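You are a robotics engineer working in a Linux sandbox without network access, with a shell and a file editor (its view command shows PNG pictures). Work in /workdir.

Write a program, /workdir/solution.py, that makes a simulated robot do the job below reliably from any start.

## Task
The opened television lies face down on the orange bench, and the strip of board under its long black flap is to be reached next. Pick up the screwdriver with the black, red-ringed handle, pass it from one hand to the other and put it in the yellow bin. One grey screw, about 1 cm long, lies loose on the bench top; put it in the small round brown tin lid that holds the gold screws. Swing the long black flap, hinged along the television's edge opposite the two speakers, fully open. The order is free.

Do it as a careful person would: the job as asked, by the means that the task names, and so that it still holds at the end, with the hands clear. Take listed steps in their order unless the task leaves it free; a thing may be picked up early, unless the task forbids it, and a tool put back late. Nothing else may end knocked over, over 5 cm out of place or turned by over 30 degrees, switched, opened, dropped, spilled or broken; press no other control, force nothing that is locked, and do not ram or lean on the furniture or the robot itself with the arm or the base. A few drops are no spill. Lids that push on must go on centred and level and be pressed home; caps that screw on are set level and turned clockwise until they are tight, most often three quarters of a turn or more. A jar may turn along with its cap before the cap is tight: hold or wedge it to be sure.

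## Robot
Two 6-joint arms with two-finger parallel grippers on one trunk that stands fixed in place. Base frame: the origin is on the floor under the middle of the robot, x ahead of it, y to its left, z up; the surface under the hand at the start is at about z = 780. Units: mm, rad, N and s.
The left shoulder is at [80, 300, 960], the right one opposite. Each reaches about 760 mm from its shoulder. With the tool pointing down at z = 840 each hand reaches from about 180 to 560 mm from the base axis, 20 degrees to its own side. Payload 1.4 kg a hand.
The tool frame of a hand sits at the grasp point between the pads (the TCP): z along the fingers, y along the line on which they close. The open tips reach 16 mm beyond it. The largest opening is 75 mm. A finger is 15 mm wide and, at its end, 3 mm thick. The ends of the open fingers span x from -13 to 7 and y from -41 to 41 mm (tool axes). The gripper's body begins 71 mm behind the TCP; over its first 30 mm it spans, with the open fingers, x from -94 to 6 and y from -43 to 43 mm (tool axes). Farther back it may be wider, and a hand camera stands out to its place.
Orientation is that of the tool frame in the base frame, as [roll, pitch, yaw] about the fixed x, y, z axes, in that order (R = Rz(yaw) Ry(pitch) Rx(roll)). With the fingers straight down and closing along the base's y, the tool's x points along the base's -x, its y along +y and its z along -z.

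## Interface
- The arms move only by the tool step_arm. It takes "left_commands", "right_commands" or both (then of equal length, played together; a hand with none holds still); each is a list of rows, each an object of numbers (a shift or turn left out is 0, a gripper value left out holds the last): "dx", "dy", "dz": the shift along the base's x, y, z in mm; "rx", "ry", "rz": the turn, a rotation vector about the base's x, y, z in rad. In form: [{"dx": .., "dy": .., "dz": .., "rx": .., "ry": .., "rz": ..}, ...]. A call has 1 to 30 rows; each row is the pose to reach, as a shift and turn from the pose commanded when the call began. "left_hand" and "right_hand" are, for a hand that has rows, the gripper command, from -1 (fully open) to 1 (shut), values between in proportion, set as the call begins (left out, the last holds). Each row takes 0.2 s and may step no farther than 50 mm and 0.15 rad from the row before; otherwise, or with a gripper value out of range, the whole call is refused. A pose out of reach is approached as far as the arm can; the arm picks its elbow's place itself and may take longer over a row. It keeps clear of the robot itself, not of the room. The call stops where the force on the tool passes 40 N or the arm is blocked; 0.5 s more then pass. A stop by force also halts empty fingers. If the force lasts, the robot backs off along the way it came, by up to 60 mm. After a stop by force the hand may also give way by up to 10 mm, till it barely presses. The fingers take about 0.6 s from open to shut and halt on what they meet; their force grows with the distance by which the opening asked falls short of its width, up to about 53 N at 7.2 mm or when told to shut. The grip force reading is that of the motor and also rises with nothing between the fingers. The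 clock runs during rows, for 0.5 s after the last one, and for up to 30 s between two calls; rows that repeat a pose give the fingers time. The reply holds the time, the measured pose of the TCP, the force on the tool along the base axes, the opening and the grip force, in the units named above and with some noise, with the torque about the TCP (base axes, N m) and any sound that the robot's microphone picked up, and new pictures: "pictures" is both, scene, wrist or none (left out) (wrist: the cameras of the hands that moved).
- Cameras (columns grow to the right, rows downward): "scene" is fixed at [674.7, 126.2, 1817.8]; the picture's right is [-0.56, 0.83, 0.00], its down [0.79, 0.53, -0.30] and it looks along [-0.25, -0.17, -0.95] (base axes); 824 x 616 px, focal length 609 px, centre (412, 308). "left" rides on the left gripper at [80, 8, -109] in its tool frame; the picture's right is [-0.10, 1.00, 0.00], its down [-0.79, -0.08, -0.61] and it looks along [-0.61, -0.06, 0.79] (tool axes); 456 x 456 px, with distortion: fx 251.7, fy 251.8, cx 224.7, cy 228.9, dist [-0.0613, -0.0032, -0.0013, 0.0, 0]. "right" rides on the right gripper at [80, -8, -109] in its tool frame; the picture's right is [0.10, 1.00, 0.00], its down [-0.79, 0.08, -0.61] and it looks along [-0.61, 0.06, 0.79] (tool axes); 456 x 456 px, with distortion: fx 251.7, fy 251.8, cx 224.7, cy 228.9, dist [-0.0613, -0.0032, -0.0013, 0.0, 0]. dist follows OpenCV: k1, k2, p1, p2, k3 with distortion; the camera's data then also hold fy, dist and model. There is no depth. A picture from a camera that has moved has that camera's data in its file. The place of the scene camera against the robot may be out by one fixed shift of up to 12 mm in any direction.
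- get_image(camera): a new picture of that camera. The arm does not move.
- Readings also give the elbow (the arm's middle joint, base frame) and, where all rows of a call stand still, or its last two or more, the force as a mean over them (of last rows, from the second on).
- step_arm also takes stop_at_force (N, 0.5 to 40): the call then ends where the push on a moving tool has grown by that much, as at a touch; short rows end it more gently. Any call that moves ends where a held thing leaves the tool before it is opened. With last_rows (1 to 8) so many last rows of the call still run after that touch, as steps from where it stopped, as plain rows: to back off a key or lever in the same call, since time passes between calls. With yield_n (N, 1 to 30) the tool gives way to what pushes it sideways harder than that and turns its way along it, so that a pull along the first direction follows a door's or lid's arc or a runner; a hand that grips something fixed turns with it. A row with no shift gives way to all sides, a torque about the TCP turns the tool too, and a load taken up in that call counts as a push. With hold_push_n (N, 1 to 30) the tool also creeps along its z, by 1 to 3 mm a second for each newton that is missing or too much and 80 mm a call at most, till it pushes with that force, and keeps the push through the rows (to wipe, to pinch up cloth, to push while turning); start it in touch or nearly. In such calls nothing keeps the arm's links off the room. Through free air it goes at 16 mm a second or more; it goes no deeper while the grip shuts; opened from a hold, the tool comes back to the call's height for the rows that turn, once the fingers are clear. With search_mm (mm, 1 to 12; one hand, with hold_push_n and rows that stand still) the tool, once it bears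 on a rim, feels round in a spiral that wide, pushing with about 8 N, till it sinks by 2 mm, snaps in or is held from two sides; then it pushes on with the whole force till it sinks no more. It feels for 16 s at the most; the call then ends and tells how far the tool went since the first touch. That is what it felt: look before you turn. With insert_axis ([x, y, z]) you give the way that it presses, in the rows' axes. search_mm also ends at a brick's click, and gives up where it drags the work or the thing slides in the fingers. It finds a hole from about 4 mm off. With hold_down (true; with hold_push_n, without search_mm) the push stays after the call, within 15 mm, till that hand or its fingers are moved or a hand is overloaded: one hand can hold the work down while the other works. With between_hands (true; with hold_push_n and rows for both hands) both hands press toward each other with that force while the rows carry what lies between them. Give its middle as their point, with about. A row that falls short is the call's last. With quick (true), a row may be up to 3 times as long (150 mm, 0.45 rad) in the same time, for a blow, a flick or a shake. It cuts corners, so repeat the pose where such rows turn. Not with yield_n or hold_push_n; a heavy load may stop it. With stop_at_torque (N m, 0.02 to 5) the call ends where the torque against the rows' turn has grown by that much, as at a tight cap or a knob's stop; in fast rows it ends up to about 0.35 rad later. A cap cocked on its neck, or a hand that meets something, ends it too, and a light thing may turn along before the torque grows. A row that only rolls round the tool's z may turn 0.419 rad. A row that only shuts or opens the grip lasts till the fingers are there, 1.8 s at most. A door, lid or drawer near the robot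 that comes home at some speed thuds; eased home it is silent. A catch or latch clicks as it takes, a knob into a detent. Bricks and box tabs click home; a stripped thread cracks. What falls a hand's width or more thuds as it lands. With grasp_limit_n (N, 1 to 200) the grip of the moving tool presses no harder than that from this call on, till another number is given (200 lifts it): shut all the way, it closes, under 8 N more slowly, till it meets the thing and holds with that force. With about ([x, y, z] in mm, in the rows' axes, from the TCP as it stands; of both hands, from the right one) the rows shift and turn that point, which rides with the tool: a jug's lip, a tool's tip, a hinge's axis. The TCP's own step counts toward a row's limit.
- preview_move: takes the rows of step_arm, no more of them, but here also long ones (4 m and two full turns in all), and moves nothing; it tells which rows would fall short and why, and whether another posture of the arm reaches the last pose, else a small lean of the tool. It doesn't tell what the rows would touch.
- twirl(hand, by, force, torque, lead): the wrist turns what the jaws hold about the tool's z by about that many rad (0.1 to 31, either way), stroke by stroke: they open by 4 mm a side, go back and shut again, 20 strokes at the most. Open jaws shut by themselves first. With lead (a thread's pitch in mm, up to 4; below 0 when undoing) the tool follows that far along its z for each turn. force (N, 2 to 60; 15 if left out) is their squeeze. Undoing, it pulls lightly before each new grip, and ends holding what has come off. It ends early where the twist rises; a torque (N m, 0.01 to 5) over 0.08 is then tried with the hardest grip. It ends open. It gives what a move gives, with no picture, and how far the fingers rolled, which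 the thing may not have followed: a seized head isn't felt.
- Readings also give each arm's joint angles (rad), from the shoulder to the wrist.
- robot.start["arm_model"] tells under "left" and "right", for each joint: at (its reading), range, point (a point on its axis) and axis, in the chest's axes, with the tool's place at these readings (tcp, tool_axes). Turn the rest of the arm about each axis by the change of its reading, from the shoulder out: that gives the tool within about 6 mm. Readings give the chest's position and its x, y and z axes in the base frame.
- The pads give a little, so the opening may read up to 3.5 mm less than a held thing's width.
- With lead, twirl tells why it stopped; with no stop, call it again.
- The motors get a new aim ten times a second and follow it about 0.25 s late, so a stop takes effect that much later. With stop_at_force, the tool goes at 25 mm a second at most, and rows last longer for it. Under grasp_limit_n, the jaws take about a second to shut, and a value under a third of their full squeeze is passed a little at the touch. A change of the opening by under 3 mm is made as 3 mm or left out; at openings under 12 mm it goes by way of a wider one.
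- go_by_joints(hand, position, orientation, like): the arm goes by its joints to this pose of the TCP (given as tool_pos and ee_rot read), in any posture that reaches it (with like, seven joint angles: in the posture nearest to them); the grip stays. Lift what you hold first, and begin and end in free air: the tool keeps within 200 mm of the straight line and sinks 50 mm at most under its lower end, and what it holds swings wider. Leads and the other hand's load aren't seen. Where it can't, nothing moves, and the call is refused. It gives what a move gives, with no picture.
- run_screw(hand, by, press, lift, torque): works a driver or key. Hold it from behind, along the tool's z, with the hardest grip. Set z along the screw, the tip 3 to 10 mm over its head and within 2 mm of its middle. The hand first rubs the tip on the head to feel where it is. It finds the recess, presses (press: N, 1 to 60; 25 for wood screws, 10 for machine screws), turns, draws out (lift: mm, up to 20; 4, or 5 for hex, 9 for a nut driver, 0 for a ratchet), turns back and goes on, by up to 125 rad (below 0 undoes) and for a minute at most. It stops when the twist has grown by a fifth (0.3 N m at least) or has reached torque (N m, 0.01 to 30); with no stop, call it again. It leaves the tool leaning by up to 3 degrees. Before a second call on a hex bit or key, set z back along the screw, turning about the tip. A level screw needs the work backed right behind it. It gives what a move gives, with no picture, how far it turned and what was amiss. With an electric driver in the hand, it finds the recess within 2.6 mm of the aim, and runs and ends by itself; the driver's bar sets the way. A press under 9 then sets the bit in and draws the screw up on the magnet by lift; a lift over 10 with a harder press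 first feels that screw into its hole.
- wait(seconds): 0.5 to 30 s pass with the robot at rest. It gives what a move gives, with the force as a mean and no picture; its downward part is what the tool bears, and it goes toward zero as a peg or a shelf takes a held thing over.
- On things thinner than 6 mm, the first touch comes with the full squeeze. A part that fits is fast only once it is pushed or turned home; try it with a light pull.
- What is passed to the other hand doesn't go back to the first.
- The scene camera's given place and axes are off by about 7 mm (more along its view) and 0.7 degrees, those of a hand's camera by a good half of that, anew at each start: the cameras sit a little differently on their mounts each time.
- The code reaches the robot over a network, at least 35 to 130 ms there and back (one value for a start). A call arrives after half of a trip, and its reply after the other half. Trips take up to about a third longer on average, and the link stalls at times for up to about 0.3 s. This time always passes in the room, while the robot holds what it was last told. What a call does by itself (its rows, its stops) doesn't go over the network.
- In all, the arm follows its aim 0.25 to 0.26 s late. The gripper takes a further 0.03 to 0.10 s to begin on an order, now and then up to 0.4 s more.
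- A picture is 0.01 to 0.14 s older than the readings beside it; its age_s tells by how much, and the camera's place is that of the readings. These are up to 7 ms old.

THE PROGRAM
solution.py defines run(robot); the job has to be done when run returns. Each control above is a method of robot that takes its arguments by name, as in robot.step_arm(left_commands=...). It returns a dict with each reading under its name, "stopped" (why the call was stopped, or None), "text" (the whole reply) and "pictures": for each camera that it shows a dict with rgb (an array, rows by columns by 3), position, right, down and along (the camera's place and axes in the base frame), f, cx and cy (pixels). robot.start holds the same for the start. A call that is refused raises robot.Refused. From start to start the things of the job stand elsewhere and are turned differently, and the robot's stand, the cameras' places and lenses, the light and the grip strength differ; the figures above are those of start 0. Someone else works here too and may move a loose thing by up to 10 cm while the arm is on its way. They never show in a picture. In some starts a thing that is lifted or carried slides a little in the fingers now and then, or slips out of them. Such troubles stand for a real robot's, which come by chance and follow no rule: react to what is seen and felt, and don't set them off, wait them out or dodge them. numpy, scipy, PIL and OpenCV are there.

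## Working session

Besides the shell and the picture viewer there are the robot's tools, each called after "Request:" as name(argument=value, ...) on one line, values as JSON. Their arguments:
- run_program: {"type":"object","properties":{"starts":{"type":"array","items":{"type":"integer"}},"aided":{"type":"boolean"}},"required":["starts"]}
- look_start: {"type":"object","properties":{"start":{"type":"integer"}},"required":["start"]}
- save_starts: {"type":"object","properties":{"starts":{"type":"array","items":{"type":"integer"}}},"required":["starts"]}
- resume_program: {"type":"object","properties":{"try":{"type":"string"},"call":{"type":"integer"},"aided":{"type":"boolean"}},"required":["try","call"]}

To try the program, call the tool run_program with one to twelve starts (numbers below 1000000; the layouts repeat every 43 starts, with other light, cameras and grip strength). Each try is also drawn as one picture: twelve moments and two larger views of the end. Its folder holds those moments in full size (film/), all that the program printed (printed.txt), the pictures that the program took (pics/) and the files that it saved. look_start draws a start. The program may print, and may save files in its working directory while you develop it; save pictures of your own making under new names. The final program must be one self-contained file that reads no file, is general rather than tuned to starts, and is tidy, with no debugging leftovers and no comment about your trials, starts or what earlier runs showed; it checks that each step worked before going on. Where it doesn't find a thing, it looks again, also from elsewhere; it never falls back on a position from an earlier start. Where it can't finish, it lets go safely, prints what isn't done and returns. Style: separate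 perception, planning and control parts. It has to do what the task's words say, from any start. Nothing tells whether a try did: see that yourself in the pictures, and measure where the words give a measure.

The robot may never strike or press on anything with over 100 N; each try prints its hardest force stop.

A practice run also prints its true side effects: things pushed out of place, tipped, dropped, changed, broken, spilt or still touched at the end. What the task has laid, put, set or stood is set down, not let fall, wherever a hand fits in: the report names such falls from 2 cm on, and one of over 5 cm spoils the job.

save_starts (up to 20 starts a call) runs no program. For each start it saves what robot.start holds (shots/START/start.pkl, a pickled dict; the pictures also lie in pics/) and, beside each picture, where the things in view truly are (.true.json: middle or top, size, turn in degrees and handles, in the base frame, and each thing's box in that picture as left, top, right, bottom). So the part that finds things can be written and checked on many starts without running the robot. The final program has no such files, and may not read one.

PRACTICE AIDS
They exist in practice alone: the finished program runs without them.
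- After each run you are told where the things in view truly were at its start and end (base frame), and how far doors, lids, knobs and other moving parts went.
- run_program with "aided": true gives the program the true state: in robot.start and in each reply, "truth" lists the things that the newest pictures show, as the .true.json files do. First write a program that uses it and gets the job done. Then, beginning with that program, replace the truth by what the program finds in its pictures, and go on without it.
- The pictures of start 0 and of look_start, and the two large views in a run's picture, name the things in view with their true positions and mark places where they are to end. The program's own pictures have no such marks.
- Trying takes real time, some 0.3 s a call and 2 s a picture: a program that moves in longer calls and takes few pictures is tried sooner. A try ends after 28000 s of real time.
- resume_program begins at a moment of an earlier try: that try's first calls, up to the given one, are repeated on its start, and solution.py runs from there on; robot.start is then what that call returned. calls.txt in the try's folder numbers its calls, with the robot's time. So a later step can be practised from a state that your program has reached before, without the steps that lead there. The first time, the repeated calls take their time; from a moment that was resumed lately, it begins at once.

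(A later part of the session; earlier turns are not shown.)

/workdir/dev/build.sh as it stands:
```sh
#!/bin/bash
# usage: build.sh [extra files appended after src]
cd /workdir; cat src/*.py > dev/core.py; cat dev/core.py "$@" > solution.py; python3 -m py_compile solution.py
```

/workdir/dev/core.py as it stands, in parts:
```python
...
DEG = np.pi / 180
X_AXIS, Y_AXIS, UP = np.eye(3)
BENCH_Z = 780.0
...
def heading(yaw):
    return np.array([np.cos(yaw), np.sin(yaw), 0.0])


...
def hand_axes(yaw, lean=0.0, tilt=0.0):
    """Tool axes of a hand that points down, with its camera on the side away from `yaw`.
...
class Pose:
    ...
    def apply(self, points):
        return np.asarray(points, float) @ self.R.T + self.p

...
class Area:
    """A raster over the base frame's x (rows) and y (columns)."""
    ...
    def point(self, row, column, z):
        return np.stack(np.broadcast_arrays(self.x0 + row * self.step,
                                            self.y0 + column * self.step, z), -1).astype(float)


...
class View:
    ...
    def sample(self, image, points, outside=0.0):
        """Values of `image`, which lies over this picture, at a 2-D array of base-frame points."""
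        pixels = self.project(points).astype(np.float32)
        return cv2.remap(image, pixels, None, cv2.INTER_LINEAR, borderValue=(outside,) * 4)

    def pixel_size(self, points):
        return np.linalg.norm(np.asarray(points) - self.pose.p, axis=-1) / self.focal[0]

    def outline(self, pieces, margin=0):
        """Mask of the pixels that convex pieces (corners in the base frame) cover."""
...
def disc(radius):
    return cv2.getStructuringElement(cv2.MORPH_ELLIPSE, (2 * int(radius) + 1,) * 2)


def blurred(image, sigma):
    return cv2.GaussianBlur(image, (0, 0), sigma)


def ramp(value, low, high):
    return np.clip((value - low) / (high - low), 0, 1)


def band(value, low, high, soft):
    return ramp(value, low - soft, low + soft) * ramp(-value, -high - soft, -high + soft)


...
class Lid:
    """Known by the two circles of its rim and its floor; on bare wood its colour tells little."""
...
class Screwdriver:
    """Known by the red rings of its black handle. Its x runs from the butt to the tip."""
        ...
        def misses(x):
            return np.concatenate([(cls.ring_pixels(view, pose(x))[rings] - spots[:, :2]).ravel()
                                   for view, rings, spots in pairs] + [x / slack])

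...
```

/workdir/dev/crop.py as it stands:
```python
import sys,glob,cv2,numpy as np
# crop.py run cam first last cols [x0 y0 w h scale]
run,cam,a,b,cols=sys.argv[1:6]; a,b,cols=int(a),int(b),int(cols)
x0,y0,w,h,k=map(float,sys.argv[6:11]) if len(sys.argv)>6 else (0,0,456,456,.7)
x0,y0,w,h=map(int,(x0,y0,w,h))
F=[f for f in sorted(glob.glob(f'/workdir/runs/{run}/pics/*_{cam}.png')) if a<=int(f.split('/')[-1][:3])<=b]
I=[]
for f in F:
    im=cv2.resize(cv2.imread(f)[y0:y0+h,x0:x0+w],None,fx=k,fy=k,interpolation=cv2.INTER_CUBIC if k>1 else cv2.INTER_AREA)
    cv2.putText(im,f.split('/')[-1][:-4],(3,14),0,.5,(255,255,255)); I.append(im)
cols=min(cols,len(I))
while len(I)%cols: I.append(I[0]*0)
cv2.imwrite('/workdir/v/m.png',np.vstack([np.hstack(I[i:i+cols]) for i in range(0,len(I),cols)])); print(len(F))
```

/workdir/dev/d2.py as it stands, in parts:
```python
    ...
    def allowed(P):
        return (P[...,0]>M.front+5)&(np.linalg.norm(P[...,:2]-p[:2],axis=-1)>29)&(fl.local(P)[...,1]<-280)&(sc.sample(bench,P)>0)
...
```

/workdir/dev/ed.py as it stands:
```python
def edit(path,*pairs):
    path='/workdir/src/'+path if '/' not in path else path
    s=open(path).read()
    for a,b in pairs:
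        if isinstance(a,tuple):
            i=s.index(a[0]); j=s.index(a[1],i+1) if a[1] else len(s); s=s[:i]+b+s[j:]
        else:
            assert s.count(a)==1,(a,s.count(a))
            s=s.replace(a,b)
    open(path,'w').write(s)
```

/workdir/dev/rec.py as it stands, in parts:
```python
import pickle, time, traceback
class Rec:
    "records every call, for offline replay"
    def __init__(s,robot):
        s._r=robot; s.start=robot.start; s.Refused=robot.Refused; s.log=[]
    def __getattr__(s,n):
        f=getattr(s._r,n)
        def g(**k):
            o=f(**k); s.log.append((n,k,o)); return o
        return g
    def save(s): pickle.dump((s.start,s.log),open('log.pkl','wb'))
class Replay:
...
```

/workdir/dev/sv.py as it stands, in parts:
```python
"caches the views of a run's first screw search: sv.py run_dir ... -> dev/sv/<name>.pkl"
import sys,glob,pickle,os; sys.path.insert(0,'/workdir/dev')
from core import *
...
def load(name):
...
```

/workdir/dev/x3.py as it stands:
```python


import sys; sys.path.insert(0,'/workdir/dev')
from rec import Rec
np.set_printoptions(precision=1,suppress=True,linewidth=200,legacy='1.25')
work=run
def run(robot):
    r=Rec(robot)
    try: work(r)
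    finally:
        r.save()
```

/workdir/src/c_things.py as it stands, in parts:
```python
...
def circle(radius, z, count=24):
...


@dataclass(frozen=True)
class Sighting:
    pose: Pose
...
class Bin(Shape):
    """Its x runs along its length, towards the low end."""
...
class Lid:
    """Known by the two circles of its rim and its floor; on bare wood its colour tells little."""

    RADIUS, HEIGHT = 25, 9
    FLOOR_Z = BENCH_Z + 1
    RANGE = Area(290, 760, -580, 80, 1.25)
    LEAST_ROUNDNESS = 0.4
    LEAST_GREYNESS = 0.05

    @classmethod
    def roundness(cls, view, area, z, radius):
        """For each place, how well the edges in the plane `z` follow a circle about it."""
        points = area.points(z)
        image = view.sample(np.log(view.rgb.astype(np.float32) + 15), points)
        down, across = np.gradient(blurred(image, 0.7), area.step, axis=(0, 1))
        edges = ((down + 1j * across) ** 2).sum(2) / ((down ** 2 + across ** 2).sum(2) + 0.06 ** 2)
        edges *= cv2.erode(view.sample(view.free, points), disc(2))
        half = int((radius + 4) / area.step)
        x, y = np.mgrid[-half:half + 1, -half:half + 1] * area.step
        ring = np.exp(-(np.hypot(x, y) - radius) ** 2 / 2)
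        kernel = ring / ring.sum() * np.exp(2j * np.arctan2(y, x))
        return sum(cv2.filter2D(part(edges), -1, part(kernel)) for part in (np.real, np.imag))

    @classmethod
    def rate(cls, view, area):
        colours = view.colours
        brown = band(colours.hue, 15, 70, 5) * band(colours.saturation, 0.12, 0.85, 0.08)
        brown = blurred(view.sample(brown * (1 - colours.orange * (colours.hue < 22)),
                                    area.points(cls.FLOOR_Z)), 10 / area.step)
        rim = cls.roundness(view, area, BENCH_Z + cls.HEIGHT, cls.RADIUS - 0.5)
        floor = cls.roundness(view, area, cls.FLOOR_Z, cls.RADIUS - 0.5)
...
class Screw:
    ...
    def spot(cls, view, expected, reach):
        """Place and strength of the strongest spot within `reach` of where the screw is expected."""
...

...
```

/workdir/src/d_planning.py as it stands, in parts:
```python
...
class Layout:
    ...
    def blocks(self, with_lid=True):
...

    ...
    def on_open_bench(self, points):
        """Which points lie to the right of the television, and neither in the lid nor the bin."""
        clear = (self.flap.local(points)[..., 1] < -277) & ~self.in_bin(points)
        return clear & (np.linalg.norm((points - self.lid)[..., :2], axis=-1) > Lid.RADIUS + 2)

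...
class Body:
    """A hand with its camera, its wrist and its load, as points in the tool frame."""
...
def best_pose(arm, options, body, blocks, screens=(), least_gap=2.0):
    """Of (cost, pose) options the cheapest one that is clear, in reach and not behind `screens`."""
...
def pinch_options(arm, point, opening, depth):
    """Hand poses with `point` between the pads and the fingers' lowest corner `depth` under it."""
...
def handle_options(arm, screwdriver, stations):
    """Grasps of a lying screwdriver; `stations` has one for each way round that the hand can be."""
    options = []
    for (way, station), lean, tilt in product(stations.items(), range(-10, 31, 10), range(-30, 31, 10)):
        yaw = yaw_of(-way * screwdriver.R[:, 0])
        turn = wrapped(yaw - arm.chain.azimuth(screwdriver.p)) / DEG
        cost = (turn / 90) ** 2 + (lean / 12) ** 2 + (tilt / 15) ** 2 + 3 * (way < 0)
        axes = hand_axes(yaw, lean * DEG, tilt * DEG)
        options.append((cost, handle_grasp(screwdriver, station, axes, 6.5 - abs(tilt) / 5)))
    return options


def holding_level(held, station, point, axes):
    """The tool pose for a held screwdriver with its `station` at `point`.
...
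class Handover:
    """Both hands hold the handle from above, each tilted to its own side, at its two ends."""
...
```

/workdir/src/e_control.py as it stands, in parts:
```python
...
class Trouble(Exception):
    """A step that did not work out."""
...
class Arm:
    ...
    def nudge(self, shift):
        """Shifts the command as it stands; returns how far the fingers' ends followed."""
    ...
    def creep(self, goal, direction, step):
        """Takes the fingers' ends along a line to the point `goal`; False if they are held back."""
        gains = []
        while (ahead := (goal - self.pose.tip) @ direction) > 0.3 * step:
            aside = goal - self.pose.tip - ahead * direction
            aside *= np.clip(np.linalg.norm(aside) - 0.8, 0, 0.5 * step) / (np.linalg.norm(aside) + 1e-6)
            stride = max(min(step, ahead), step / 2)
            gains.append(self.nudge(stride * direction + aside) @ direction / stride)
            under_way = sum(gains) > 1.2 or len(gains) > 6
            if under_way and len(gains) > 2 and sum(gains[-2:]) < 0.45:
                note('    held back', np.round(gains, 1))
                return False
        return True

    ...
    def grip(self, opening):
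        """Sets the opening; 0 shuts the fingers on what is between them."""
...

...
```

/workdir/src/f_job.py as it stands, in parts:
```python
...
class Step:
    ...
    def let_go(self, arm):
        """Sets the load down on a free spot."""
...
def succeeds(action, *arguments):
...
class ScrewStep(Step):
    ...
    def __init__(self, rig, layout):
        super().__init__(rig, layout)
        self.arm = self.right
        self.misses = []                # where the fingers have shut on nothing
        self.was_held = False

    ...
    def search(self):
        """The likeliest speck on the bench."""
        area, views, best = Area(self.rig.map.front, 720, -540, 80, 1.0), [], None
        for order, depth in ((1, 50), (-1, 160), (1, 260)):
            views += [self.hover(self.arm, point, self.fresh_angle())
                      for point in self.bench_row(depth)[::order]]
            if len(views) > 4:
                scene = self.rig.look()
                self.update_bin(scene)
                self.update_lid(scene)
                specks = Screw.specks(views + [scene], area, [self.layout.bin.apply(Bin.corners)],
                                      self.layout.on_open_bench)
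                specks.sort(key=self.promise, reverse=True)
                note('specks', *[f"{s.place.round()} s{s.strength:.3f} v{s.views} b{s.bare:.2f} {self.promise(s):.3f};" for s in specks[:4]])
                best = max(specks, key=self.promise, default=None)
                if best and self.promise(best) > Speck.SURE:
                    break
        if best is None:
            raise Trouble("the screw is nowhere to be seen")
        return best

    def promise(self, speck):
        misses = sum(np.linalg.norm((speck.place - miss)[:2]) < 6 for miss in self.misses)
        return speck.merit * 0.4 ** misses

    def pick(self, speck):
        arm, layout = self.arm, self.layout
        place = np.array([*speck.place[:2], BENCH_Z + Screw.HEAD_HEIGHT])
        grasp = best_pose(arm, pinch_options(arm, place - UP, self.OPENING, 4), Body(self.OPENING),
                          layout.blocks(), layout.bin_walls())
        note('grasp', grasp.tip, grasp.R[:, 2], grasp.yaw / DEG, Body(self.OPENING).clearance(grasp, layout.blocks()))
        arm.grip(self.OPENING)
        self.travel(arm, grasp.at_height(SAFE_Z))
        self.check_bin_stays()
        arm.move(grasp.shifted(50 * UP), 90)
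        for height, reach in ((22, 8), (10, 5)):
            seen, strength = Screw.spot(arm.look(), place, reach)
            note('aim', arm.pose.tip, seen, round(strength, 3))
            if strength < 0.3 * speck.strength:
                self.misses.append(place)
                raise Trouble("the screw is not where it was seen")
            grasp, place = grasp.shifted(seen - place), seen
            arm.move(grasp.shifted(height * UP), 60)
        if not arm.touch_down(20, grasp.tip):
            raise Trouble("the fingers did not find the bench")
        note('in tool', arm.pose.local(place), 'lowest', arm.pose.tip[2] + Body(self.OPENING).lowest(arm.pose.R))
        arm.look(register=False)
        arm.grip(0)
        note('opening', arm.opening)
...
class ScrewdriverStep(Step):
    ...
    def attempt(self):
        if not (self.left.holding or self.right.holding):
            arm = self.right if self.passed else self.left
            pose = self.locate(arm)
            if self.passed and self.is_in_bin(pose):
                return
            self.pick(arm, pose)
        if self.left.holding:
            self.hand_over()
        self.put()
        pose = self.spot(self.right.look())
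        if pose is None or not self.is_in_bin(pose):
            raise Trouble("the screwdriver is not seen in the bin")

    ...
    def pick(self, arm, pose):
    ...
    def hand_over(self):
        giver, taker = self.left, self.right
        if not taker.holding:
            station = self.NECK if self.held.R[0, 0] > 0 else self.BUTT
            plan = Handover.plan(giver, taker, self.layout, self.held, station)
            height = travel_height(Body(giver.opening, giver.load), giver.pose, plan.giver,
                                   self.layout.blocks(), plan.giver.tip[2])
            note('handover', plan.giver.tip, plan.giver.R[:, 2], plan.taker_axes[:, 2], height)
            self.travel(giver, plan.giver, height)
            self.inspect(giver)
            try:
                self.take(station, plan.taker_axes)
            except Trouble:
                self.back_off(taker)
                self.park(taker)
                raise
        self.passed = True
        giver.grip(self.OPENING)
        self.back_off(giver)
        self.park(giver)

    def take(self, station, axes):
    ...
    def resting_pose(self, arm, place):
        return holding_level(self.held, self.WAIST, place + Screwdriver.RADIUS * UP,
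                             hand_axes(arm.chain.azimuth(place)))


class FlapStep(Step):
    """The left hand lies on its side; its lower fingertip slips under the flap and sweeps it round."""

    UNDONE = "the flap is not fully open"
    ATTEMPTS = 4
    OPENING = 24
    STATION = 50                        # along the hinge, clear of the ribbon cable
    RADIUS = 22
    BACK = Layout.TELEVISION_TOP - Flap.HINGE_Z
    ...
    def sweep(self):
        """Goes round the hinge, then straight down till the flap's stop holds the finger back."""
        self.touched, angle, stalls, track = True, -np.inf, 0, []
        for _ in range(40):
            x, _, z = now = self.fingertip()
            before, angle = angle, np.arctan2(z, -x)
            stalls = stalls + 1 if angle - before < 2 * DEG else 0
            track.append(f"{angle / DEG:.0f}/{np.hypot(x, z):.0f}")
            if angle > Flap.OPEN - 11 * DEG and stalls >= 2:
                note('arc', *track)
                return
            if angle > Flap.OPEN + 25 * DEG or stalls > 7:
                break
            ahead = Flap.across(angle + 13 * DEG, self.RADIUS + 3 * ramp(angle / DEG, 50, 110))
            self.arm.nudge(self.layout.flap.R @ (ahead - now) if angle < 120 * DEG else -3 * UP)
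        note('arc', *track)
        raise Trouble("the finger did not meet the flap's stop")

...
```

```bash
cd /workdir && python3 - <<'E'
import sys; sys.path.insert(0,'dev')
from ed import edit
edit('src/c_things.py',
(('@dataclass(frozen=True)\nclass Speck','    @classmethod\n    def spot(cls, view, expected'),
'''def consensus(values, weights):
    """A weighted median along the first axis; zero where nothing has weight."""
    order = np.argsort(values, 0)
    values = np.take_along_axis(values, order, 0)
    totals = np.take_along_axis(np.broadcast_to(weights, values.shape), order, 0).cumsum(0)
    middles = [np.take_along_axis(values, (totals >= share * totals[-1]).argmax(0)[None], 0)[0]
               for share in (0.4, 0.6)]
    return np.mean(middles, 0) * (totals[-1] > 0)


@dataclass(frozen=True)
class Speck:
    """A small grey spot on the bench: the screw if it stands proud, else a mark in the paint."""
    place: np.ndarray
    strength: float
    views: int
    bare: float             # share of the bench's own colours around it

    SURE = 0.075

    @property
    def merit(self):
        proud = band(self.place[2] - BENCH_Z, 3, 10, 1.5)
        return self.strength * (0.1 + proud) * ramp(self.views, 0.5, 3) * ramp(self.bare, 0.4, 0.9)


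class Screw:
    LENGTH, HEAD_HEIGHT = 10, 5
    SIZE = 2.1                  # scale of the spot that its head makes
    HEIGHTS = BENCH_Z + np.arange(-3, 13.0)

    @classmethod
    def spottiness(cls, view, area, z):
        """Round spots that are greyer, but not much lighter, than what is around them."""
        red, _, blue = cv2.split(np.log(view.rgb.astype(np.float32) + 12))
        points = area.points(z)
        grey = blurred(view.sample(blue - 1.4 * red, points), cls.SIZE / area.step)
        (xx, xy), (_, yy) = (np.gradient(slope, area.step) for slope in np.gradient(grey, area.step))
        return cls.SIZE ** 2 * (-(xx + yy) / 2 - np.hypot((xx - yy) / 2, xy))

    @classmethod
    def weight(cls, view, area, z, hiding):
        """How much a view tells about each place: nothing where it is hidden, little from afar."""
        points = area.points(z)
        hidden = view.outline(hiding, 2) | view.yellow_patches | np.uint8(view.colours.teal > 0.5)
        free = view.sample(view.free & ~hidden, points)
        return cv2.erode(free, disc(5 / area.step)) / view.pixel_size(points) ** 2

    @classmethod
    def specks(cls, views, area, hiding, allowed, count=16):
        """The strongest spots in an area, each at the height at which the views agree on it."""
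        z = BENCH_Z + 6
        weights = np.array([cls.weight(view, area, z, hiding) for view in views])
        spots = consensus(np.array([cls.spottiness(view, area, z) for view in views]), weights)
        spots *= ramp((weights > 0).sum(0), 0.5, 3) * allowed(area.points(z))
        rows, columns = np.nonzero((spots == cv2.dilate(spots, disc(5 / area.step))) & (spots > 0))
        strongest = np.argsort(-spots[rows, columns])[:count]
        return [cls.examine([view for view, w in zip(views, weights[:, row, column]) if w],
                            area.point(row, column, z))
                for row, column in zip(rows[strongest], columns[strongest])]

'''))
s=open('src/c_things.py').read()
i=s.index('    @classmethod\n    def examine')
s=s[:i]+'''    @classmethod
    def examine(cls, views, place):
        area = Area.around(place, 14, 0.5)
        weights = np.array([view.pixel_size(place) ** -2 for view in views])
        spots = np.array([[cls.spottiness(view, area, z) for z in cls.HEIGHTS] for view in views])
        spots = spots[:, :, 16:-16, 16:-16]
        stack = np.average(np.sqrt(np.maximum(spots, 0)), 0, weights)
        level, row, column = np.unravel_index(stack.argmax(), stack.shape)
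        place = area.point(row + 16, column + 16, cls.HEIGHTS[level])
        around = (np.vstack([circle(7, BENCH_Z), circle(10, BENCH_Z)]) + place * [1, 1, 0])[None]
        bare = np.max([view.sample(view.colours.bench, around)[0] for view in views], 0).mean()
        strength = consensus(spots[:, level, row, column], weights)
        return Speck(place, float(strength), len(views), float(bare))
'''
open('src/c_things.py','w').write(s)
E
grep -n "def spot(cls, view, expected" -B3 src/c_things.py; dev/build.sh dev/x3.py
cat > dev/d14.py <<'E'
import sys,time; sys.path.insert(0,'/workdir/dev')
from sv import *
np.set_printoptions(precision=2,suppress=True,linewidth=200,legacy='1.25')
TRUE={'1':(437,-229),'15':(432,-316),'16':(548,-111),'25':(421,-19),'3':(426,-267),'7':(423,-207),'8':(407,-170),'9':(491,-156),'2':(468,-110),'6':(448,-212)}
for name in sys.argv[1:] or sorted(f[:-4] for f in os.listdir('dev/sv')):
  D=load(name); L=D['layout']; V=D['views']
  for V in ([V[4:12]]+([V[4:16]] if len(V)>12 else []) if len(V)>8 else [V]):
    area=Area(D['front'],720,-540,80,1.0); t=time.time()
    S=sorted(Screw.specks(V,area,[L.bin.apply(Bin.corners)],L.on_open_bench),key=lambda s:-s.merit)
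    T=TRUE.get(name.split('start')[1],(0,0))
    print(f"{name[1:].replace('start',''):6s} {S[0].merit/S[1].merit:4.1f}",*[f"{'*' if np.linalg.norm(s.place[:2]-T)<7 else ''}{s.place.round().astype(int)} s{s.strength:.3f} v{s.views} b{s.bare:.1f} {s.merit:.3f};" for s in S[:3]])
print(time.time()-t)
E
python3 dev/d14.py
```

```text
381-                for row, column in zip(rows[strongest], columns[strongest])]
382-
383-    @classmethod
384:    def spot(cls, view, expected, reach):
07_1    1.2 *[ 437 -229  786] s0.035 v6 b1.0 0.039; [ 655 -238  784] s0.035 v3 b1.0 0.033; [ 493 -498  782] s0.032 v2 b1.0 0.005;
08_15  59.0 *[ 432 -316  786] s0.204 v5 b1.0 0.225; [ 394 -178  780] s0.038 v4 b1.0 0.004; [ 350 -229  782] s0.014 v3 b1.0 0.004;
08_16  12.4 *[ 548 -110  786] s0.159 v5 b1.0 0.175; [ 431 -341  788] s0.013 v3 b1.0 0.014; [ 433 -410  781] s0.042 v3 b1.0 0.004;
08_25   6.0 *[420 -20 787] s0.200 v4 b1.0 0.220; [ 302 -112  789] s0.065 v2 b1.0 0.037; [304 -42 790] s0.050 v2 b1.0 0.018;
08_3    5.2 *[ 425 -268  786] s0.092 v4 b1.0 0.101; [419 -33 785] s0.018 v5 b1.0 0.020; [ 376 -208  786] s0.009 v3 b1.0 0.010;
08_7    2.5 *[ 423 -206  787] s0.059 v5 b1.0 0.065; [420 -24 785] s0.023 v5 b1.0 0.026; [ 356 -172  783] s0.020 v3 b1.0 0.012;
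08_8    3.1 *[ 409 -170  785] s0.058 v4 b1.0 0.064; [422 -87 787] s0.019 v4 b1.0 0.021; [404 -87 784] s0.019 v4 b1.0 0.018;
08_9   12.8 *[ 492 -156  786] s0.179 v4 b1.0 0.197; [ 650 -383  784] s0.016 v5 b1.0 0.015; [ 631 -538  778] s0.090 v3 b1.0 0.009;
09_2   15.8 *[ 468 -110  785] s0.236 v5 b1.0 0.260; [357 -62 787] s0.015 v3 b1.0 0.016; [ 423 -314  791] s0.013 v3 b1.0 0.003;
14_3    3.6 *[ 427 -268  786] s0.123 v5 b1.0 0.135; [420 -34 785] s0.034 v3 b1.0 0.038; [383 -31 783] s0.021 v4 b1.0 0.013;
15_1    1.7 *[ 436 -228  788] s0.042 v3 b1.0 0.047; [ 655 -238  784] s0.030 v3 b1.0 0.028; [482 -77 788] s0.017 v3 b1.0 0.019;
15_1    1.6 *[ 436 -228  788] s0.042 v3 b1.0 0.047; [ 655 -482  786] s0.044 v2 b1.0 0.029; [ 655 -238  784] s0.030 v3 b1.0 0.028;
15_25   4.5 *[421 -19 785] s0.182 v5 b1.0 0.200; [ 532 -401  786] s0.041 v4 b1.0 0.045; [587 -96 789] s0.020 v5 b0.6 0.009;
15_6    8.4 *[ 448 -212  785] s0.215 v6 b1.0 0.236; [417 -33 784] s0.030 v3 b1.0 0.028; [434 -31 789] s0.012 v4 b1.0 0.012;
15_8    1.4 *[ 408 -170  786] s0.059 v4 b1.0 0.065; [ 437 -274  785] s0.041 v3 b1.0 0.046; [ 436 -220  787] s0.032 v3 b1.0 0.035;
15_8    1.4 *[ 408 -170  786] s0.059 v4 b1.0 0.065; [ 437 -274  785] s0.041 v3 b1.0 0.046; [ 436 -220  787] s0.032 v3 b1.0 0.035;
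2.772536039352417
```

```bash
cd /workdir && for s in 8 25; do echo == $s; sed -n '/^flap /,$p' runs/015_start$s/printed.txt | cut -c1-250; done; cat > dev/calls.py <<'E'
import sys,pickle,numpy as np
np.set_printoptions(precision=1,suppress=True,linewidth=200,legacy='1.25')
st,log=pickle.load(open(f'/workdir/runs/{sys.argv[1]}/log.pkl','rb')); side=sys.argv[2]
if len(sys.argv)>4: a,b=int(sys.argv[3]),int(sys.argv[4])
else:
    k=[i for i,(n,k,o) in enumerate(log) if o.get('stopped')][0]+1; a,b=k-int(sys.argv[3]),k+3
for i,(n,k,o) in enumerate(log,1):
    if a<=i<=b:
        if n=='get_image': print(i,'img',k['camera']); continue
        r=k.get(side+'_commands')
        if r: print(i,len(r),np.array([r[-1][x] for x in('dx','dy','dz')]),k.get(side+'_hand',''),'->',np.array(o[side+'_tool_pos']),'F',np.array(o[side+'_contact_force']),o[side+'_opening'],o['stopped'] or '')
E
python3 dev/calls.py 015_start8 left 22;  python3 dev/calls.py 015_start25 left 10
```

```text
== 8
flap [673.3 210.6 804. ] [668. 212. 804.] -> [664.2 212.  804. ] 5.152778552804113 0.4367264218867485 0.6874998807907104
    held back [ 0.8 -0.   1.   1.2  1.5  1.   0.6 -0.   0. ]
level -0.33833635924941063 [-56.5  -0.2  -4.3]
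in [-41.2   1.1   1.3] [-4.7 -0.2  1. ]
Trouble: stopped in row 2 (left hand): the force on the tool passed its limit at 40 N (the readings are from after the stop); the commanded pose is now the measured one
    held back [ 1.3  0.8  1.   0.3  1.4  0.  -0.3]
level 0.41197132010893256 [-56.2  -0.4  -3.6]
in [-40.6  -0.1   1.8] [-5.3  0.6  1. ]
arc 2/22 6/22 14/22 27/21 43/22 58/24 75/26 86/22 100/25 113/24 125/24 130/21 137/17 142/17 160/14 160/14 161/14
flap seen 177 0.0
Done.
== 25
flap [611.4 306.8 804. ] [612.6 303.1 804. ] -> [607.4 303.2 804. ] 4.067727518460534 0.35653696076187685 0.7638888955116272
Trouble: stopped in row 2 (left hand): the force on the tool passed its limit at 40 N (the readings are from after the stop); the commanded pose is now the measured one
flap [607.4 303.2 804. ] [612.4 302.8 804. ] -> [608.2 303.6 804. ] 4.003699137942162 0.3952095997371656 0.7743054032325745
    held back [0.8 1.3 1.2 1.3 0.5 1.1 0.1 0.1]
level -2.5338703338386495 [-57.4  -1.1  -6.5]
in [-40.9  -1.1   2.1] [-4.4 -1.9  1.2]
arc 3/22 5/22 19/23 25/22 39/21 57/24 73/25 83/23 96/24 111/24 125/25 129/23 136/20 141/19 146/19 154/19 156/21 156/22
flap seen 183 0.0
Done.
165 2 [ 3.  -0.3  0.6]  -> [612.1 264.5 818.6] F [-4.1  0.2  1.5] 24.4 
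166 2 [ 2.9  0.3 -0.1]  -> [615.4 264.5 818.1] F [-5.3  0.8  1.9] 24.4 
167 2 [ 2.9  0.3 -0. ]  -> [618.6 264.1 817.1] F [-5.   0.4  1.3] 24.4 
168 2 [2.9 0.4 0.2]  -> [621.5 265.6 817.9] F [-4.7  0.4  0.9] 24.4 
169 2 [ 3.   0.1 -0. ]  -> [624.7 265.4 818.3] F [-5.  -0.4  1.1] 24.4 
170 2 [ 2.1  0.2 -0. ]  -> [625.5 265.3 818.2] F [-4.2  0.8  0.9] 24.4 
171 2 [ 1.5  0.1 -0. ]  -> [627.7 264.7 817.8] F [-4.2  0.7 -0.4] 24.4 
172 2 [ 3.  -0.  15.6]  -> [626.5 265.2 817.7] F [ 0.8 -0.8 -2.2] 24.4 
173 2 [1.3 0.1 4.9]  -> [627.9 265.5 822.8] F [-1.2 -1.  -2.9] 24.4 
174 2 [ 1.9 -0.1  4.6]  -> [629.4 265.2 826.1] F [-1.7  0.1 -1.9] 24.4 
175 2 [2.3 0.4 4.4]  -> [631.7 265.2 830.6] F [-0.8  0.  -2.3] 24.4 
176 2 [ 1.4  1.1 -7.5]  -> [635.5 265.4 836.1] F [-4.4  0.7  1.4] 24.4 
177 2 [5.2 1.  0.9]  -> [641.4 265.6 839.5] F [-5.8  0.9  0.6] 24.4 
178 2 [ 5.5  1.4 -1.2]  -> [647.9 266.8 840. ] F [-5.7  0.5 -0.2] 24.4 
179 2 [ 5.2  0.8 -1.4]  -> [652.4 268.6 838.1] F [-6.4  0.8  0.8] 24.4 
180 2 [ 5.5 -0.6 -0.3]  -> [658.4 268.1 838.3] F [-6.5  0.5  0.5] 24.4 
181 2 [ 4.7  0.3 -3. ]  -> [664.  268.6 835.6] F [-6.2  0.7  0.6] 24.4 
182 2 [-0.   0.  -4.4]  -> [663.1 268.9 830.5] F [-4.4 -0.7  0.5] 24.4 
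183 2 [-0.  0. -3.]  -> [663.6 268.6 829.8] F [-2.2  0.1  2.3] 24.4 
184 2 [-0.1  0.  -3. ]  -> [664.5 268.8 827.9] F [-1.9  0.6  2.3] 24.4 
185 2 [-0.1  0.  -3. ]  -> [665.4 268.4 826. ] F [-1.2 -0.3  1.6] 24.4 
186 2 [-0.1  0.  -3. ]  -> [667.  268.2 825.9] F [-1.3 -0.2  2.1] 24.4 
187 2 [-0.1  0.  -3. ]  -> [666.8 267.5 826.4] F [-0.8  0.2 -0.7] 24.4 stopped in row 2 (left hand): the force on the tool passed its limit at 40 N (the readings are from after the stop); the commanded pose is now the measured one
188 8 [-21.1  -5.1  27.3]  -> [644.3 264.5 843.8] F [ 5.4 -1.  -1.2] 24.4 
189 6 [-0.7  0.1 42.9]  -> [642.8 263.  883.6] F [ 0.5  0.9 -2.4] 24.4 
190 4 [0. 0. 0.] 0.36 -> [642.9 263.  883.8] F [ 0.1  0.4 -2.4] 24.4 
137 6 [ -1.9   0.3 -57.8]  -> [538.6 357.3 846.5] F [0.3 0.  2.5] 24.1 
138 img left
139 6 [  0.1   2.5 -18. ]  -> [538.4 358.7 827.2] F [-2.4  0.2  2.8] 24.1 
140 2 [-0. -0. -2.]  -> [538.7 357.9 824.4] F [-0.4  0.3  1.8] 24.1 
141 2 [-0. -0. -2.]  -> [538.8 358.5 822.6] F [-1.2 -0.1  2.1] 24.1 
142 2 [-0. -0. -2.]  -> [539.2 358.9 821.9] F [-1.2 -0.8  1.8] 24.1 
143 2 [-0.1 -0.  -2. ]  -> [539.6 358.8 818.2] F [-0.8 -0.2  2. ] 24.1 
144 2 [-0.5 -0.  -2. ]  -> [539.3 358.5 817. ] F [ 1.3 -1.1  2.1] 24.1 
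145 2 [-0.2 -0.  -2. ]  -> [539.3 358.5 815.4] F [ 0.6 -0.3  1.2] 24.1 
146 2 [-0.2 -0.  -2. ]  -> [538.7 358.8 814.1] F [-0.2 -0.1  1.6] 24.1 
147 2 [-0. -0. -2.]  -> [539.5 358.4 814.1] F [-0.6 -1.  -1.5] 24.1 stopped in row 2 (left hand): the force on the tool passed its limit at 40 N (the readings are from after the stop); the commanded pose is now the measured one
148 8 [ 1.2  0.  85.3]  -> [538.5 358.2 891.4] F [ 0.3  0.  -3.5] 24.1 
149 26 [-290.4  113.4   90.8]  -> [249.1 470.8 990.3] F [-3.  -3.8 -1.8] 24.1 
150 img scene
```

```bash
cd /workdir && python3 - <<'E'
import pickle
for r in ('015_start8','015_start25'):
    st,log=pickle.load(open(f'runs/{r}/log.pkl','rb'))
    for i,(n,k,o) in enumerate(log):
        if o.get('stopped'):
            print(log[i-1][2]['text']); print('---'); print(o['text']); print({a:b for a,b in o.items() if a not in('text','pictures')}.keys())
E
grep -n -i "stop" runs/*/calls.txt | head; sed -n 145,148p runs/015_start25/calls.txt | cut -c1-300
python3 - <<'E'
import pickle,glob
for f in sorted(glob.glob('/workdir/runs/*/log.pkl')):
    st,log=pickle.load(open(f,'rb'))
    print(f[14:-8],[(i+1,o['stopped'][:110]) for i,(n,k,o) in enumerate(log) if o.get('stopped')])
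E
```

```text
t: 297.1
left_tool_pos: [667.0, 268.2, 825.9]
left_ee_rot: [2.379, -0.009, 1.691]
left_contact_force: [-1.3, -0.2, 2.1]
left_moment: [0.01, 0.01, 0.08]
left_opening: 24.4
left_finger_force: 0.0
left_joint angles: [0.18, 0.937, 0.0, 1.351, 0.115, 1.782, -1.358]
left_elbow: [289.1, 258.0, 1116.0]
right_tool_pos: [253.6, -458.7, 991.1]
right_ee_rot: [3.112, -0.033, 2.402]
right_contact_force: [0.9, -1.0, 0.2]
right_moment: [0.01, -0.01, -0.02]
right_opening: 28.1
right_finger_force: 0.1
right_joint angles: [-0.712, 0.113, 0.0, 1.667, 1.393, 1.539, 0.028]
right_elbow: [98.0, -331.8, 1222.2]
left joints allow a turn about the tool's z of: [0.698, -3.491]
chest position: [0.1, 0.0, 959.9]
chest axes: [[1.0, 0.0, 0.0], [0.0, 1.0, 0.0], [0.0, 0.0, 1.0]]
---
t: 298.1
left_tool_pos: [666.8, 267.5, 826.4]
left_ee_rot: [2.379, -0.014, 1.691]
left_contact_force: [-0.8, 0.2, -0.7]
left_moment: [-0.01, -0.06, 0.01]
left_opening: 24.4
left_finger_force: 0.1
left_joint angles: [0.182, 0.937, 0.0, 1.351, 0.117, 1.789, -1.358]
left_elbow: [289.1, 258.0, 1116.0]
right_tool_pos: [253.8, -458.9, 991.0]
right_ee_rot: [3.112, -0.033, 2.402]
right_contact_force: [-0.3, -0.5, -0.1]
right_moment: [-0.02, 0.01, 0.02]
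right_opening: 28.1
right_finger_force: 0.0
right_joint angles: [-0.71, 0.113, 0.0, 1.667, 1.393, 1.541, 0.028]
right_elbow: [98.0, -333.1, 1221.8]
left joints allow a turn about the tool's z of: [0.698, -3.491]
chest position: [0.1, 0.0, 959.9]
chest axes: [[1.0, 0.0, 0.0], [0.0, 1.0, 0.0], [0.0, 0.0, 1.0]]
stops so far: 1, the hardest at 40 N
stopped in row 2 (left hand): the force on the tool passed its limit at 40 N (the readings are from after the stop); the commanded pose is now the measured one
dict_keys(['stopped', 't', 'left_tool_pos', 'left_ee_rot', 'left_contact_force', 'left_moment', 'left_opening', 'left_finger_force', 'left_joint angles', 'left_elbow', 'right_tool_pos', 'right_ee_rot', 'right_contact_force', 'right_moment', 'right_opening', 'right_finger_force', 'right_joint angles', 'right_elbow', "left joints allow a turn about the tool's z of", 'chest position', 'chest axes', 'stops so far', 'stopped in row 2 (left hand)'])
t: 251.9
left_tool_pos: [538.7, 358.8, 814.1]
left_ee_rot: [2.384, -0.016, 1.66]
left_contact_force: [-0.2, -0.1, 1.6]
left_moment: [0.01, 0.07, -0.01]
left_opening: 24.1
left_finger_force: 0.0
left_joint angles: [-0.009, 0.557, 0.0, 2.145, -0.316, 1.637, -1.522]
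left_elbow: [218.8, 301.1, 1183.9]
right_tool_pos: [266.3, -471.8, 989.4]
right_ee_rot: [-3.127, 0.028, 2.501]
right_contact_force: [-1.0, 1.7, -1.3]
right_moment: [0.03, -0.05, 0.02]
right_opening: 28.5
right_finger_force: 0.0
right_joint angles: [-0.681, 0.127, 0.0, 1.648, 1.339, 1.583, -0.04]
right_elbow: [102.0, -334.0, 1222.1]
left joints allow a turn about the tool's z of: [0.524, -3.665]
chest position: [-0.0, -0.0, 960.1]
chest axes: [[1.0, 0.0, 0.0], [0.0, 1.0, 0.0], [0.0, 0.0, 1.0]]
---
t: 252.9
left_tool_pos: [539.5, 358.4, 814.1]
left_ee_rot: [2.379, -0.016, 1.66]
left_contact_force: [-0.6, -1.0, -1.5]
left_moment: [0.03, 0.06, -0.06]
left_opening: 24.1
left_finger_force: 0.0
left_joint angles: [-0.007, 0.559, 0.0, 2.145, -0.323, 1.639, -1.522]
left_elbow: [219.8, 300.9, 1184.0]
right_tool_pos: [266.6, -471.6, 989.4]
right_ee_rot: [-3.129, 0.028, 2.503]
right_contact_force: [0.2, 0.4, -0.4]
right_moment: [-0.01, -0.02, -0.01]
right_opening: 28.5
right_finger_force: 0.1
right_joint angles: [-0.679, 0.127, 0.0, 1.648, 1.337, 1.583, -0.04]
right_elbow: [102.0, -334.0, 1222.1]
left joints allow a turn about the tool's z of: [0.524, -3.665]
chest position: [-0.0, -0.0, 960.1]
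chest axes: [[1.0, 0.0, 0.0], [0.0, 1.0, 0.0], [0.0, 0.0, 1.0]]
stops so far: 1, the hardest at 40 N
stopped in row 2 (left hand): the force on the tool passed its limit at 40 N (the readings are from after the stop); the commanded pose is now the measured one
dict_keys(['stopped', 't', 'left_tool_pos', 'left_ee_rot', 'left_contact_force', 'left_moment', 'left_opening', 'left_finger_force', 'left_joint angles', 'left_elbow', 'right_tool_pos', 'right_ee_rot', 'right_contact_force', 'right_moment', 'right_opening', 'right_finger_force', 'right_joint angles', 'right_elbow', "left joints allow a turn about the tool's z of", 'chest position', 'chest axes', 'stops so far', 'stopped in row 2 (left hand)'])
145 250.9 s step_arm
146 251.9 s step_arm
147 252.9 s step_arm
148 255.1 s step_arm
003_start0 []
004_start5 [(73, 'stopped in row 4 (right hand): the force on the tool changed by as much as was asked; the commanded pose now l')]
005_start1 []
005_start6 []
006_start21 []
007_start1 []
008_start15 []
008_start16 []
008_start25 []
008_start3 []
008_start7 []
008_start8 []
008_start9 []
009_start2 []
010_start2 [(44, 'stopped in row 5 (left hand): the force on the tool passed its limit at 40 N (the readings are from after the ')]
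011_start2 []
012_start2 []
013_start2 []
014_start3 []
015_start1 []
015_start25 [(147, 'stopped in row 2 (left hand): the force on the tool passed its limit at 40 N (the readings are from after the ')]
015_start6 []
015_start8 [(187, 'stopped in row 2 (left hand): the force on the tool passed its limit at 40 N (the readings are from after the ')]
```

```bash
cd /workdir && python3 dev/calls.py 010_start2 left 6 | cut -c1-150; python3 dev/calls.py 015_start25 left 155 172 | cut -c1-150; python3 dev/crop.py 015_start25 left 138 175 4 100 100 260 260 1.2
```

```text
38 6 [ 0.8  0.8 13.8]  -> [598.5 308.6 833.2] F [-0.8 -0.3 -2.3] 23.9 
39 2 [-0.3  0.2  0.6]  -> [598.1 308.7 833.8] F [-1.2 -0.3 -3.6] 23.9 
40 2 [-1.6  0.3 -1.7]  -> [598.9 308.4 836. ] F [ 4.3 -0.5 -2.3] 23.9 
41 img left
42 6 [ 10.9   2.3 -11.4]  -> [609.7 310.9 834. ] F [-4.6  0.   0.6] 23.9 
43 img left
44 7 [16.3  1.4 -0.1]  -> [622.4 311.4 837.2] F [ 1.8 -0.5 -0.4] 23.9 stopped in row 5 (left hand): the force on the tool passed its limit at 40 N (th
155 4 [0. 0. 0.] 0.36 -> [560.7 419.2 899.7] F [-6.1 -1.6 -2.1] 24.1 
156 21 [-19.9 -63.4   1.2]  -> [539.9 358.6 894.8] F [ 3.2  0.5 -0.5] 24.1 
157 6 [ -2.5  -0.5 -58.5]  -> [540.7 358.4 846.7] F [-0.1  1.1  3.1] 24.1 
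158 img left
159 6 [ -0.9   4.1 -18.2]  -> [538.4 359.8 826.8] F [-0.6  0.3  1.6] 24.1 
160 2 [-0. -0. -2.]  -> [538.7 360.3 825.2] F [ 0.7 -0.1  1. ] 24.1 
161 2 [-0. -0. -2.]  -> [539.1 360.2 822.5] F [-0.1 -0.3  3. ] 24.1 
162 2 [-0. -0. -2.]  -> [538.8 360.  820. ] F [ 1.4 -0.7  2.6] 24.1 
163 2 [-0. -0. -2.]  -> [538.6 359.9 817.5] F [0.7 0.9 1.6] 24.1 
164 2 [-0. -0. -2.]  -> [538.9 360.1 816.4] F [0.8 0.4 1.1] 24.1 
165 2 [-0. -0. -2.]  -> [538.9 359.7 814.2] F [-0.6  0.5  2.5] 24.1 
166 2 [-0. -0. -2.]  -> [540.  359.6 813.9] F [0.1 0.  2.5] 24.1 
167 2 [-0.8 -0.  -2. ]  -> [540.4 359.5 813.7] F [ 0.7 -0.3  2.7] 24.1 
168 img left
169 5 [11.9  1.7 21.2]  -> [545.3 360.8 818.3] F [ 0.   0.2 -2.1] 24.1 
170 2 [ 1.5  0.1 -9. ]  -> [549.  361.2 821.1] F [-2.5 -0.2  1. ] 24.1 
171 2 [ 3.8  1.3 -1.5]  -> [551.1 362.4 818.2] F [-3.8 -0.4  0.4] 24.1 
172 2 [3.9 0.7 0.2]  -> [557.  362.7 820.5] F [-4.4 -1.9  1.2] 24.1 
3
```

View /workdir/v/m.png

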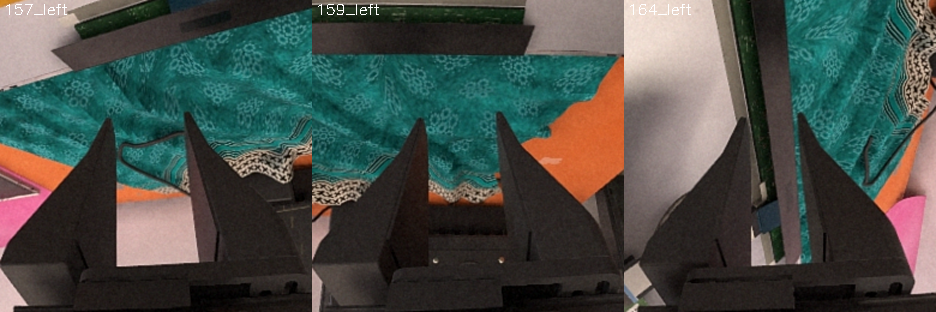

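```bash
cd /workdir && cat > solution.py <<'E'
import numpy as np
np.set_printoptions(precision=1,suppress=True,linewidth=200,legacy='1.25')
def run(robot):
    z=[0]
    def go(rows,**k):
        o=robot.step_arm(left_commands=[dict(dz=float(d)) for d in rows],**k)
        s=o['stopped']
        return f"{o['left_tool_pos'][2]:.1f}/{o['left_contact_force'][2]:.0f}"+(f"[{o.get('stops so far')}|{s[15:50]}]" if s else '')
    print('same',*[go([-2,-2]) for _ in range(8)])
    for c in range(3):
        go([10,20,24,24]); go([-6,-10,-10])
        print('2mm',*[go([-2,-2]) for _ in range(9)])
    for c in range(2):
        go([10,20,24,24]); go([-6,-10,-10])
        print('6mm',*[go([-6,-6]) for _ in range(3)])
E
```

```text
(no output)
```

Request:
resume_program(try="015_start25", call=146)

```text
start 25: the program ran to its end; ended at 305 s after 51 calls; force stops 1, the hardest at 40 N; side effects: tv is still touched; picture: runs/016_start25/film.png
truly, at the start (base frame, mm): black cross-head screwdriver middle [387.0, 86.0, 807.0], turned -150.0 degrees; salvage bin middle [410.0, -233.0, 817.0], turned 5.0 degrees; tin lid middle [524.0, -200.0, 784.0], turned 173.0 degrees; source board cover middle [588.0, 311.0, 808.0], turned to -0.0 degrees (shut 0.0, open 130.0); key lead plug middle [384.0, 339.0, 808.0], turned 169.0 degrees; backlight lead plug middle [405.0, 341.0, 808.0], turned 170.0 degrees; main board middle [411.0, 253.0, 812.0], turned 170.0 degrees; speaker lead plug middle [346.0, 335.0, 808.0], turned 170.0 degrees; board screw middle [337.0, 288.0, 804.0], turned -85.0 degrees; board screw middle [456.0, 305.0, 805.0], turned -85.0 degrees; opened television middle [440.0, 303.0, 801.0], turned -85.0 degrees; television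 bezel middle [433.0, 302.0, 789.0], turned -85.0 degrees; right speaker lead middle [327.0, 282.0, 803.0]; tape over the leads middle [395.0, 370.0, 800.0], its own corners [[360.0, 354.0, 799.0], [434.0, 370.0, 799.0], [431.0, 386.0, 799.0], [356.0, 370.0, 799.0]], 100% lying open; key lead middle [338.0, 346.0, 802.0]; tape on the bracket middle [300.0, 292.0, 801.0], its own corners [[288.0, 331.0, 801.0], [295.0, 251.0, 801.0], [313.0, 253.0, 801.0], [305.0, 333.0, 801.0]], 100% lying open
truly, at the end (base frame, mm): black cross-head screwdriver middle [411.0, -224.0, 790.0], turned -88.0 degrees; salvage bin middle [408.0, -233.0, 817.0], turned 5.0 degrees; tin lid middle [524.0, -200.0, 784.0], turned 173.0 degrees; source board cover middle [592.0, 311.0, 808.0], turned to -0.0 degrees (shut 0.0, open 130.0); ribbon strand middle [520.0, 284.0, 802.0]; ribbon strand middle [519.0, 280.0, 803.0]; ribbon strand middle [517.0, 275.0, 803.0]; ribbon strand middle [516.0, 271.0, 802.0]; ribbon strand middle [515.0, 267.0, 802.0]; tape on the ribbon middle [523.0, 264.0, 801.0], its own corners [[543.0, 297.0, 799.0], [490.0, 243.0, 799.0], [501.0, 232.0, 799.0], [554.0, 286.0, 799.0]], 100% lying open; ribbon plug middle [567.0, 251.0, 803.0], turned -85.0 degrees; board screw middle [459.0, 306.0, 805.0], turned -85.0 degrees; opened television middle [443.0, 304.0, 801.0], turned -85.0 degrees; teal printed cloth middle [708.0, 284.0, 785.0], its own corners [[378.0, 532.0, 781.0], [512.0, -101.0, 781.0], [986.0, 159.0, 782.0], [879.0, 537.0, 781.0]], 95% lying open; television bezel middle [436.0, 303.0, 789.0], turned -85.0 degrees; backlight lead plug middle [408.0, 342.0, 808.0], turned 167.0 degrees
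truly, parts that move: source board cover turns from 0 (shut) to 130 (open) degrees: -0 at the start, -0 to -0 on the way, -0 at the end
same 814.2/-0[1, the hardest at 40 N|2 (left hand): the force on the too] 814.5/1 815.1/2 814.0/3 813.8/3 814.8/3 813.5/3 813.4/4
2mm 816.5/1 814.0/3 814.0/2 813.8/3 813.7/4 813.6/4 813.6/3 813.4/3 813.4/3
2mm 814.0/2 813.8/3 813.7/3 813.6/4 813.5/3 813.7/4 813.2/4 813.1/4 812.8/5
2mm 813.7/3 813.7/3 813.7/3 813.5/3 813.0/4 812.9/4 812.7/5 812.7/5 812.4/4
6mm 813.2/5 813.0/5 812.6/5
6mm 813.2/4 812.6/4 812.3/6
```

```bash
cd /workdir && python3 - <<'E'
import sys; sys.path.insert(0,'dev')
from ed import edit
edit('src/e_control.py',
('''            gains.append(self.nudge(stride * direction + aside) @ direction / stride)
''','''            try:
                gains.append(self.nudge(stride * direction + aside) @ direction / stride)
            except Halted:
                return False
'''))
edit('src/d_planning.py',
('> Lid.RADIUS + 2)','> Lid.RADIUS + 8)'),
('''    for (way, station), lean, tilt in product(stations.items(), range(-10, 31, 10), range(-30, 31, 10)):''',
 '''    for (way, station), lean, tilt in product(stations.items(), range(-10, 31, 5), range(-30, 31, 5)):'''),
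('+ 3 * (way < 0)','+ 30 * (way < 0)'))
edit('src/f_job.py',
(('''        self.misses = []                # where''','''        self.was_held = False'''),'''        self.tried = []                 # the places of the specks that the hand went for
'''),
('''                specks = Screw.specks(views + [scene], area,''','''                specks = Screw.specks(views, area,'''),
(('''        misses = sum(np.linalg''','''    def pick(self, speck)'''),'''        tries = sum(np.linalg.norm((speck.place - place)[:2]) < 6 for place in self.tried)
        return speck.merit * 0.5 ** tries

'''),
('''        grasp = best_pose(arm, pinch_options(arm, place - UP''','''        self.tried.append(place)
        grasp = best_pose(arm, pinch_options(arm, place - UP'''),
('''                self.misses.append(place)
                raise Trouble("the screw is not where''','''                raise Trouble("the screw is not where'''),
('''            self.misses.append(place)
            arm.grip(self.OPENING)''','''            arm.grip(self.OPENING)'''),
('''            self.pick(arm, pose)
        if self.left.holding:
''','''            self.pick(arm, pose)
        if self.left.holding and self.held.R[0, 0] < 0:
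            self.let_go(self.left)
            raise Trouble("the screwdriver had to be turned round")
        if self.left.holding:
'''),
('''            station = self.NECK if self.held.R[0, 0] > 0 else self.BUTT
            plan = Handover.plan(giver, taker, self.layout, self.held, station)''',
'''            plan = Handover.plan(giver, taker, self.layout, self.held, self.NECK)'''),
('self.take(station, plan.taker_axes)','self.take(self.NECK, plan.taker_axes)'),
(('''        return holding_level(self.held, self.WAIST, place''','''class FlapStep'''),
'''        """With its tip towards the arm as far as can be, so that it is easy to take again."""
        azimuth, options = arm.chain.azimuth(place), []
        for turn, lean in product(range(-110, 111, 10), (0, 10)):
            pose = holding_level(self.held, self.WAIST, place + Screwdriver.RADIUS * UP,
                                 hand_axes(azimuth + turn * DEG, lean * DEG))
            options.append((10 * (pose @ self.held).R[:, 0] @ heading(azimuth) + lean / 5, pose))
        return best_pose(arm, options, Body(self.OPENING, arm.load), self.layout.blocks())


'''),
('''            self.arm.nudge(self.layout.flap.R @ (ahead - now) if angle < 120 * DEG else -3 * UP)
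''','''            if angle < 120 * DEG:
                self.arm.nudge(self.layout.flap.R @ (ahead - now))
            else:
                stalls += not succeeds(self.arm.nudge, -3 * UP)
'''))
E
dev/build.sh dev/x3.py; python3 dev/calls.py 015_start6 right 58 86 | cut -c1-130
```

```text
58 img scene
59 2 [-0.9 -0.2 15. ]  -> [ 459.5 -207.2  832.3] F [ 0.7 -0.4 -1. ] 4.3 
60 15 [  95.7 -122.8   -8.5]  -> [ 557.4 -326.2  836. ] F [-5.8  0.9  0. ] 4.3 
61 img scene
62 img right
63 5 [ -1.6  -3.3 -14.6]  -> [ 559.5 -330.1  824.8] F [0.5 0.2 1.5] 4.3 
64 img right
65 5 [ -1.1   5.2 -10.9]  -> [ 558.4 -327.3  813.2] F [-0.3 -0.8  2. ] 4.3 
66 2 [-0.1 -0.  -2. ]  -> [ 558.6 -327.5  812.5] F [ 0.3 -0.4  2.3] 4.3 
67 2 [-0.3 -0.1 -2. ]  -> [ 557.1 -327.1  809.3] F [-0.3 -0.3  1.3] 4.3 
68 2 [-0.  0. -2.]  -> [ 557.8 -327.1  807.7] F [-0.7 -0.9  1.5] 4.3 
69 2 [-0.  0. -2.]  -> [ 557.6 -327.5  805.2] F [1.2 0.2 1.6] 4.3 
70 2 [-0.  0. -2.]  -> [ 557.6 -327.4  804.6] F [ 1.4 -0.1  2.2] 4.3 
71 2 [-0.  0. -2.]  -> [ 557.7 -327.4  804.4] F [1.1 0.  3.3] 4.3 
72 img right
73 4 [0. 0. 0.] 0.7333333333333334 -> [ 559.4 -327.3  804.6] F [4.4 0.  3.3] 10.4 
74 8 [ 5.4 -0.1 63.8]  -> [ 557.6 -327.6  848.7] F [-1.1 -0.1 -1.3] 10.3 
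75 img right
76 6 [-3.4  0.1 52.2]  -> [ 555.2 -327.5  899.4] F [ 0.1 -0.1 -1.9] 10.3 
77 16 [-291.3 -150.6   81.6]  -> [ 268.6 -477.9  990.6] F [ 2.9 -0.8  1. ] 10.3 
78 img scene
80 img left
83 img left
85 img left
```

```bash
cd /workdir && cp solution.py dev/sol_x3.py && cat > solution.py <<'E'
def run(robot):
    def go(*rows,**k): return robot.step_arm(right_commands=[dict(dx=x,dy=y,dz=z) for x,y,z in rows],**k)
    go((0,0,0),(0,0,0),(0,0,0),right_hand=0.73)
    go((0,0,10),(0,0,30),(0,0,50)); robot.get_image(camera='right')
    go((0,0,-20),(0,0,-40),(0,0,-50),(0,0,-52))
    go((4,0,0),(9,0,0),(9,4,0),(9,9,0),(0,10,0),(-9,9,0),(-10,0,0),(-9,-9,0),(0,-10,0),(9,-9,0),(0,0,0))
    go((0,0,10),(0,0,30),(0,0,52)); robot.get_image(camera='right')
    go((0,0,30),(0,0,60),(-30,0,90),(-70,0,90),(-110,0,90))
E
```

```text
(no output)
```

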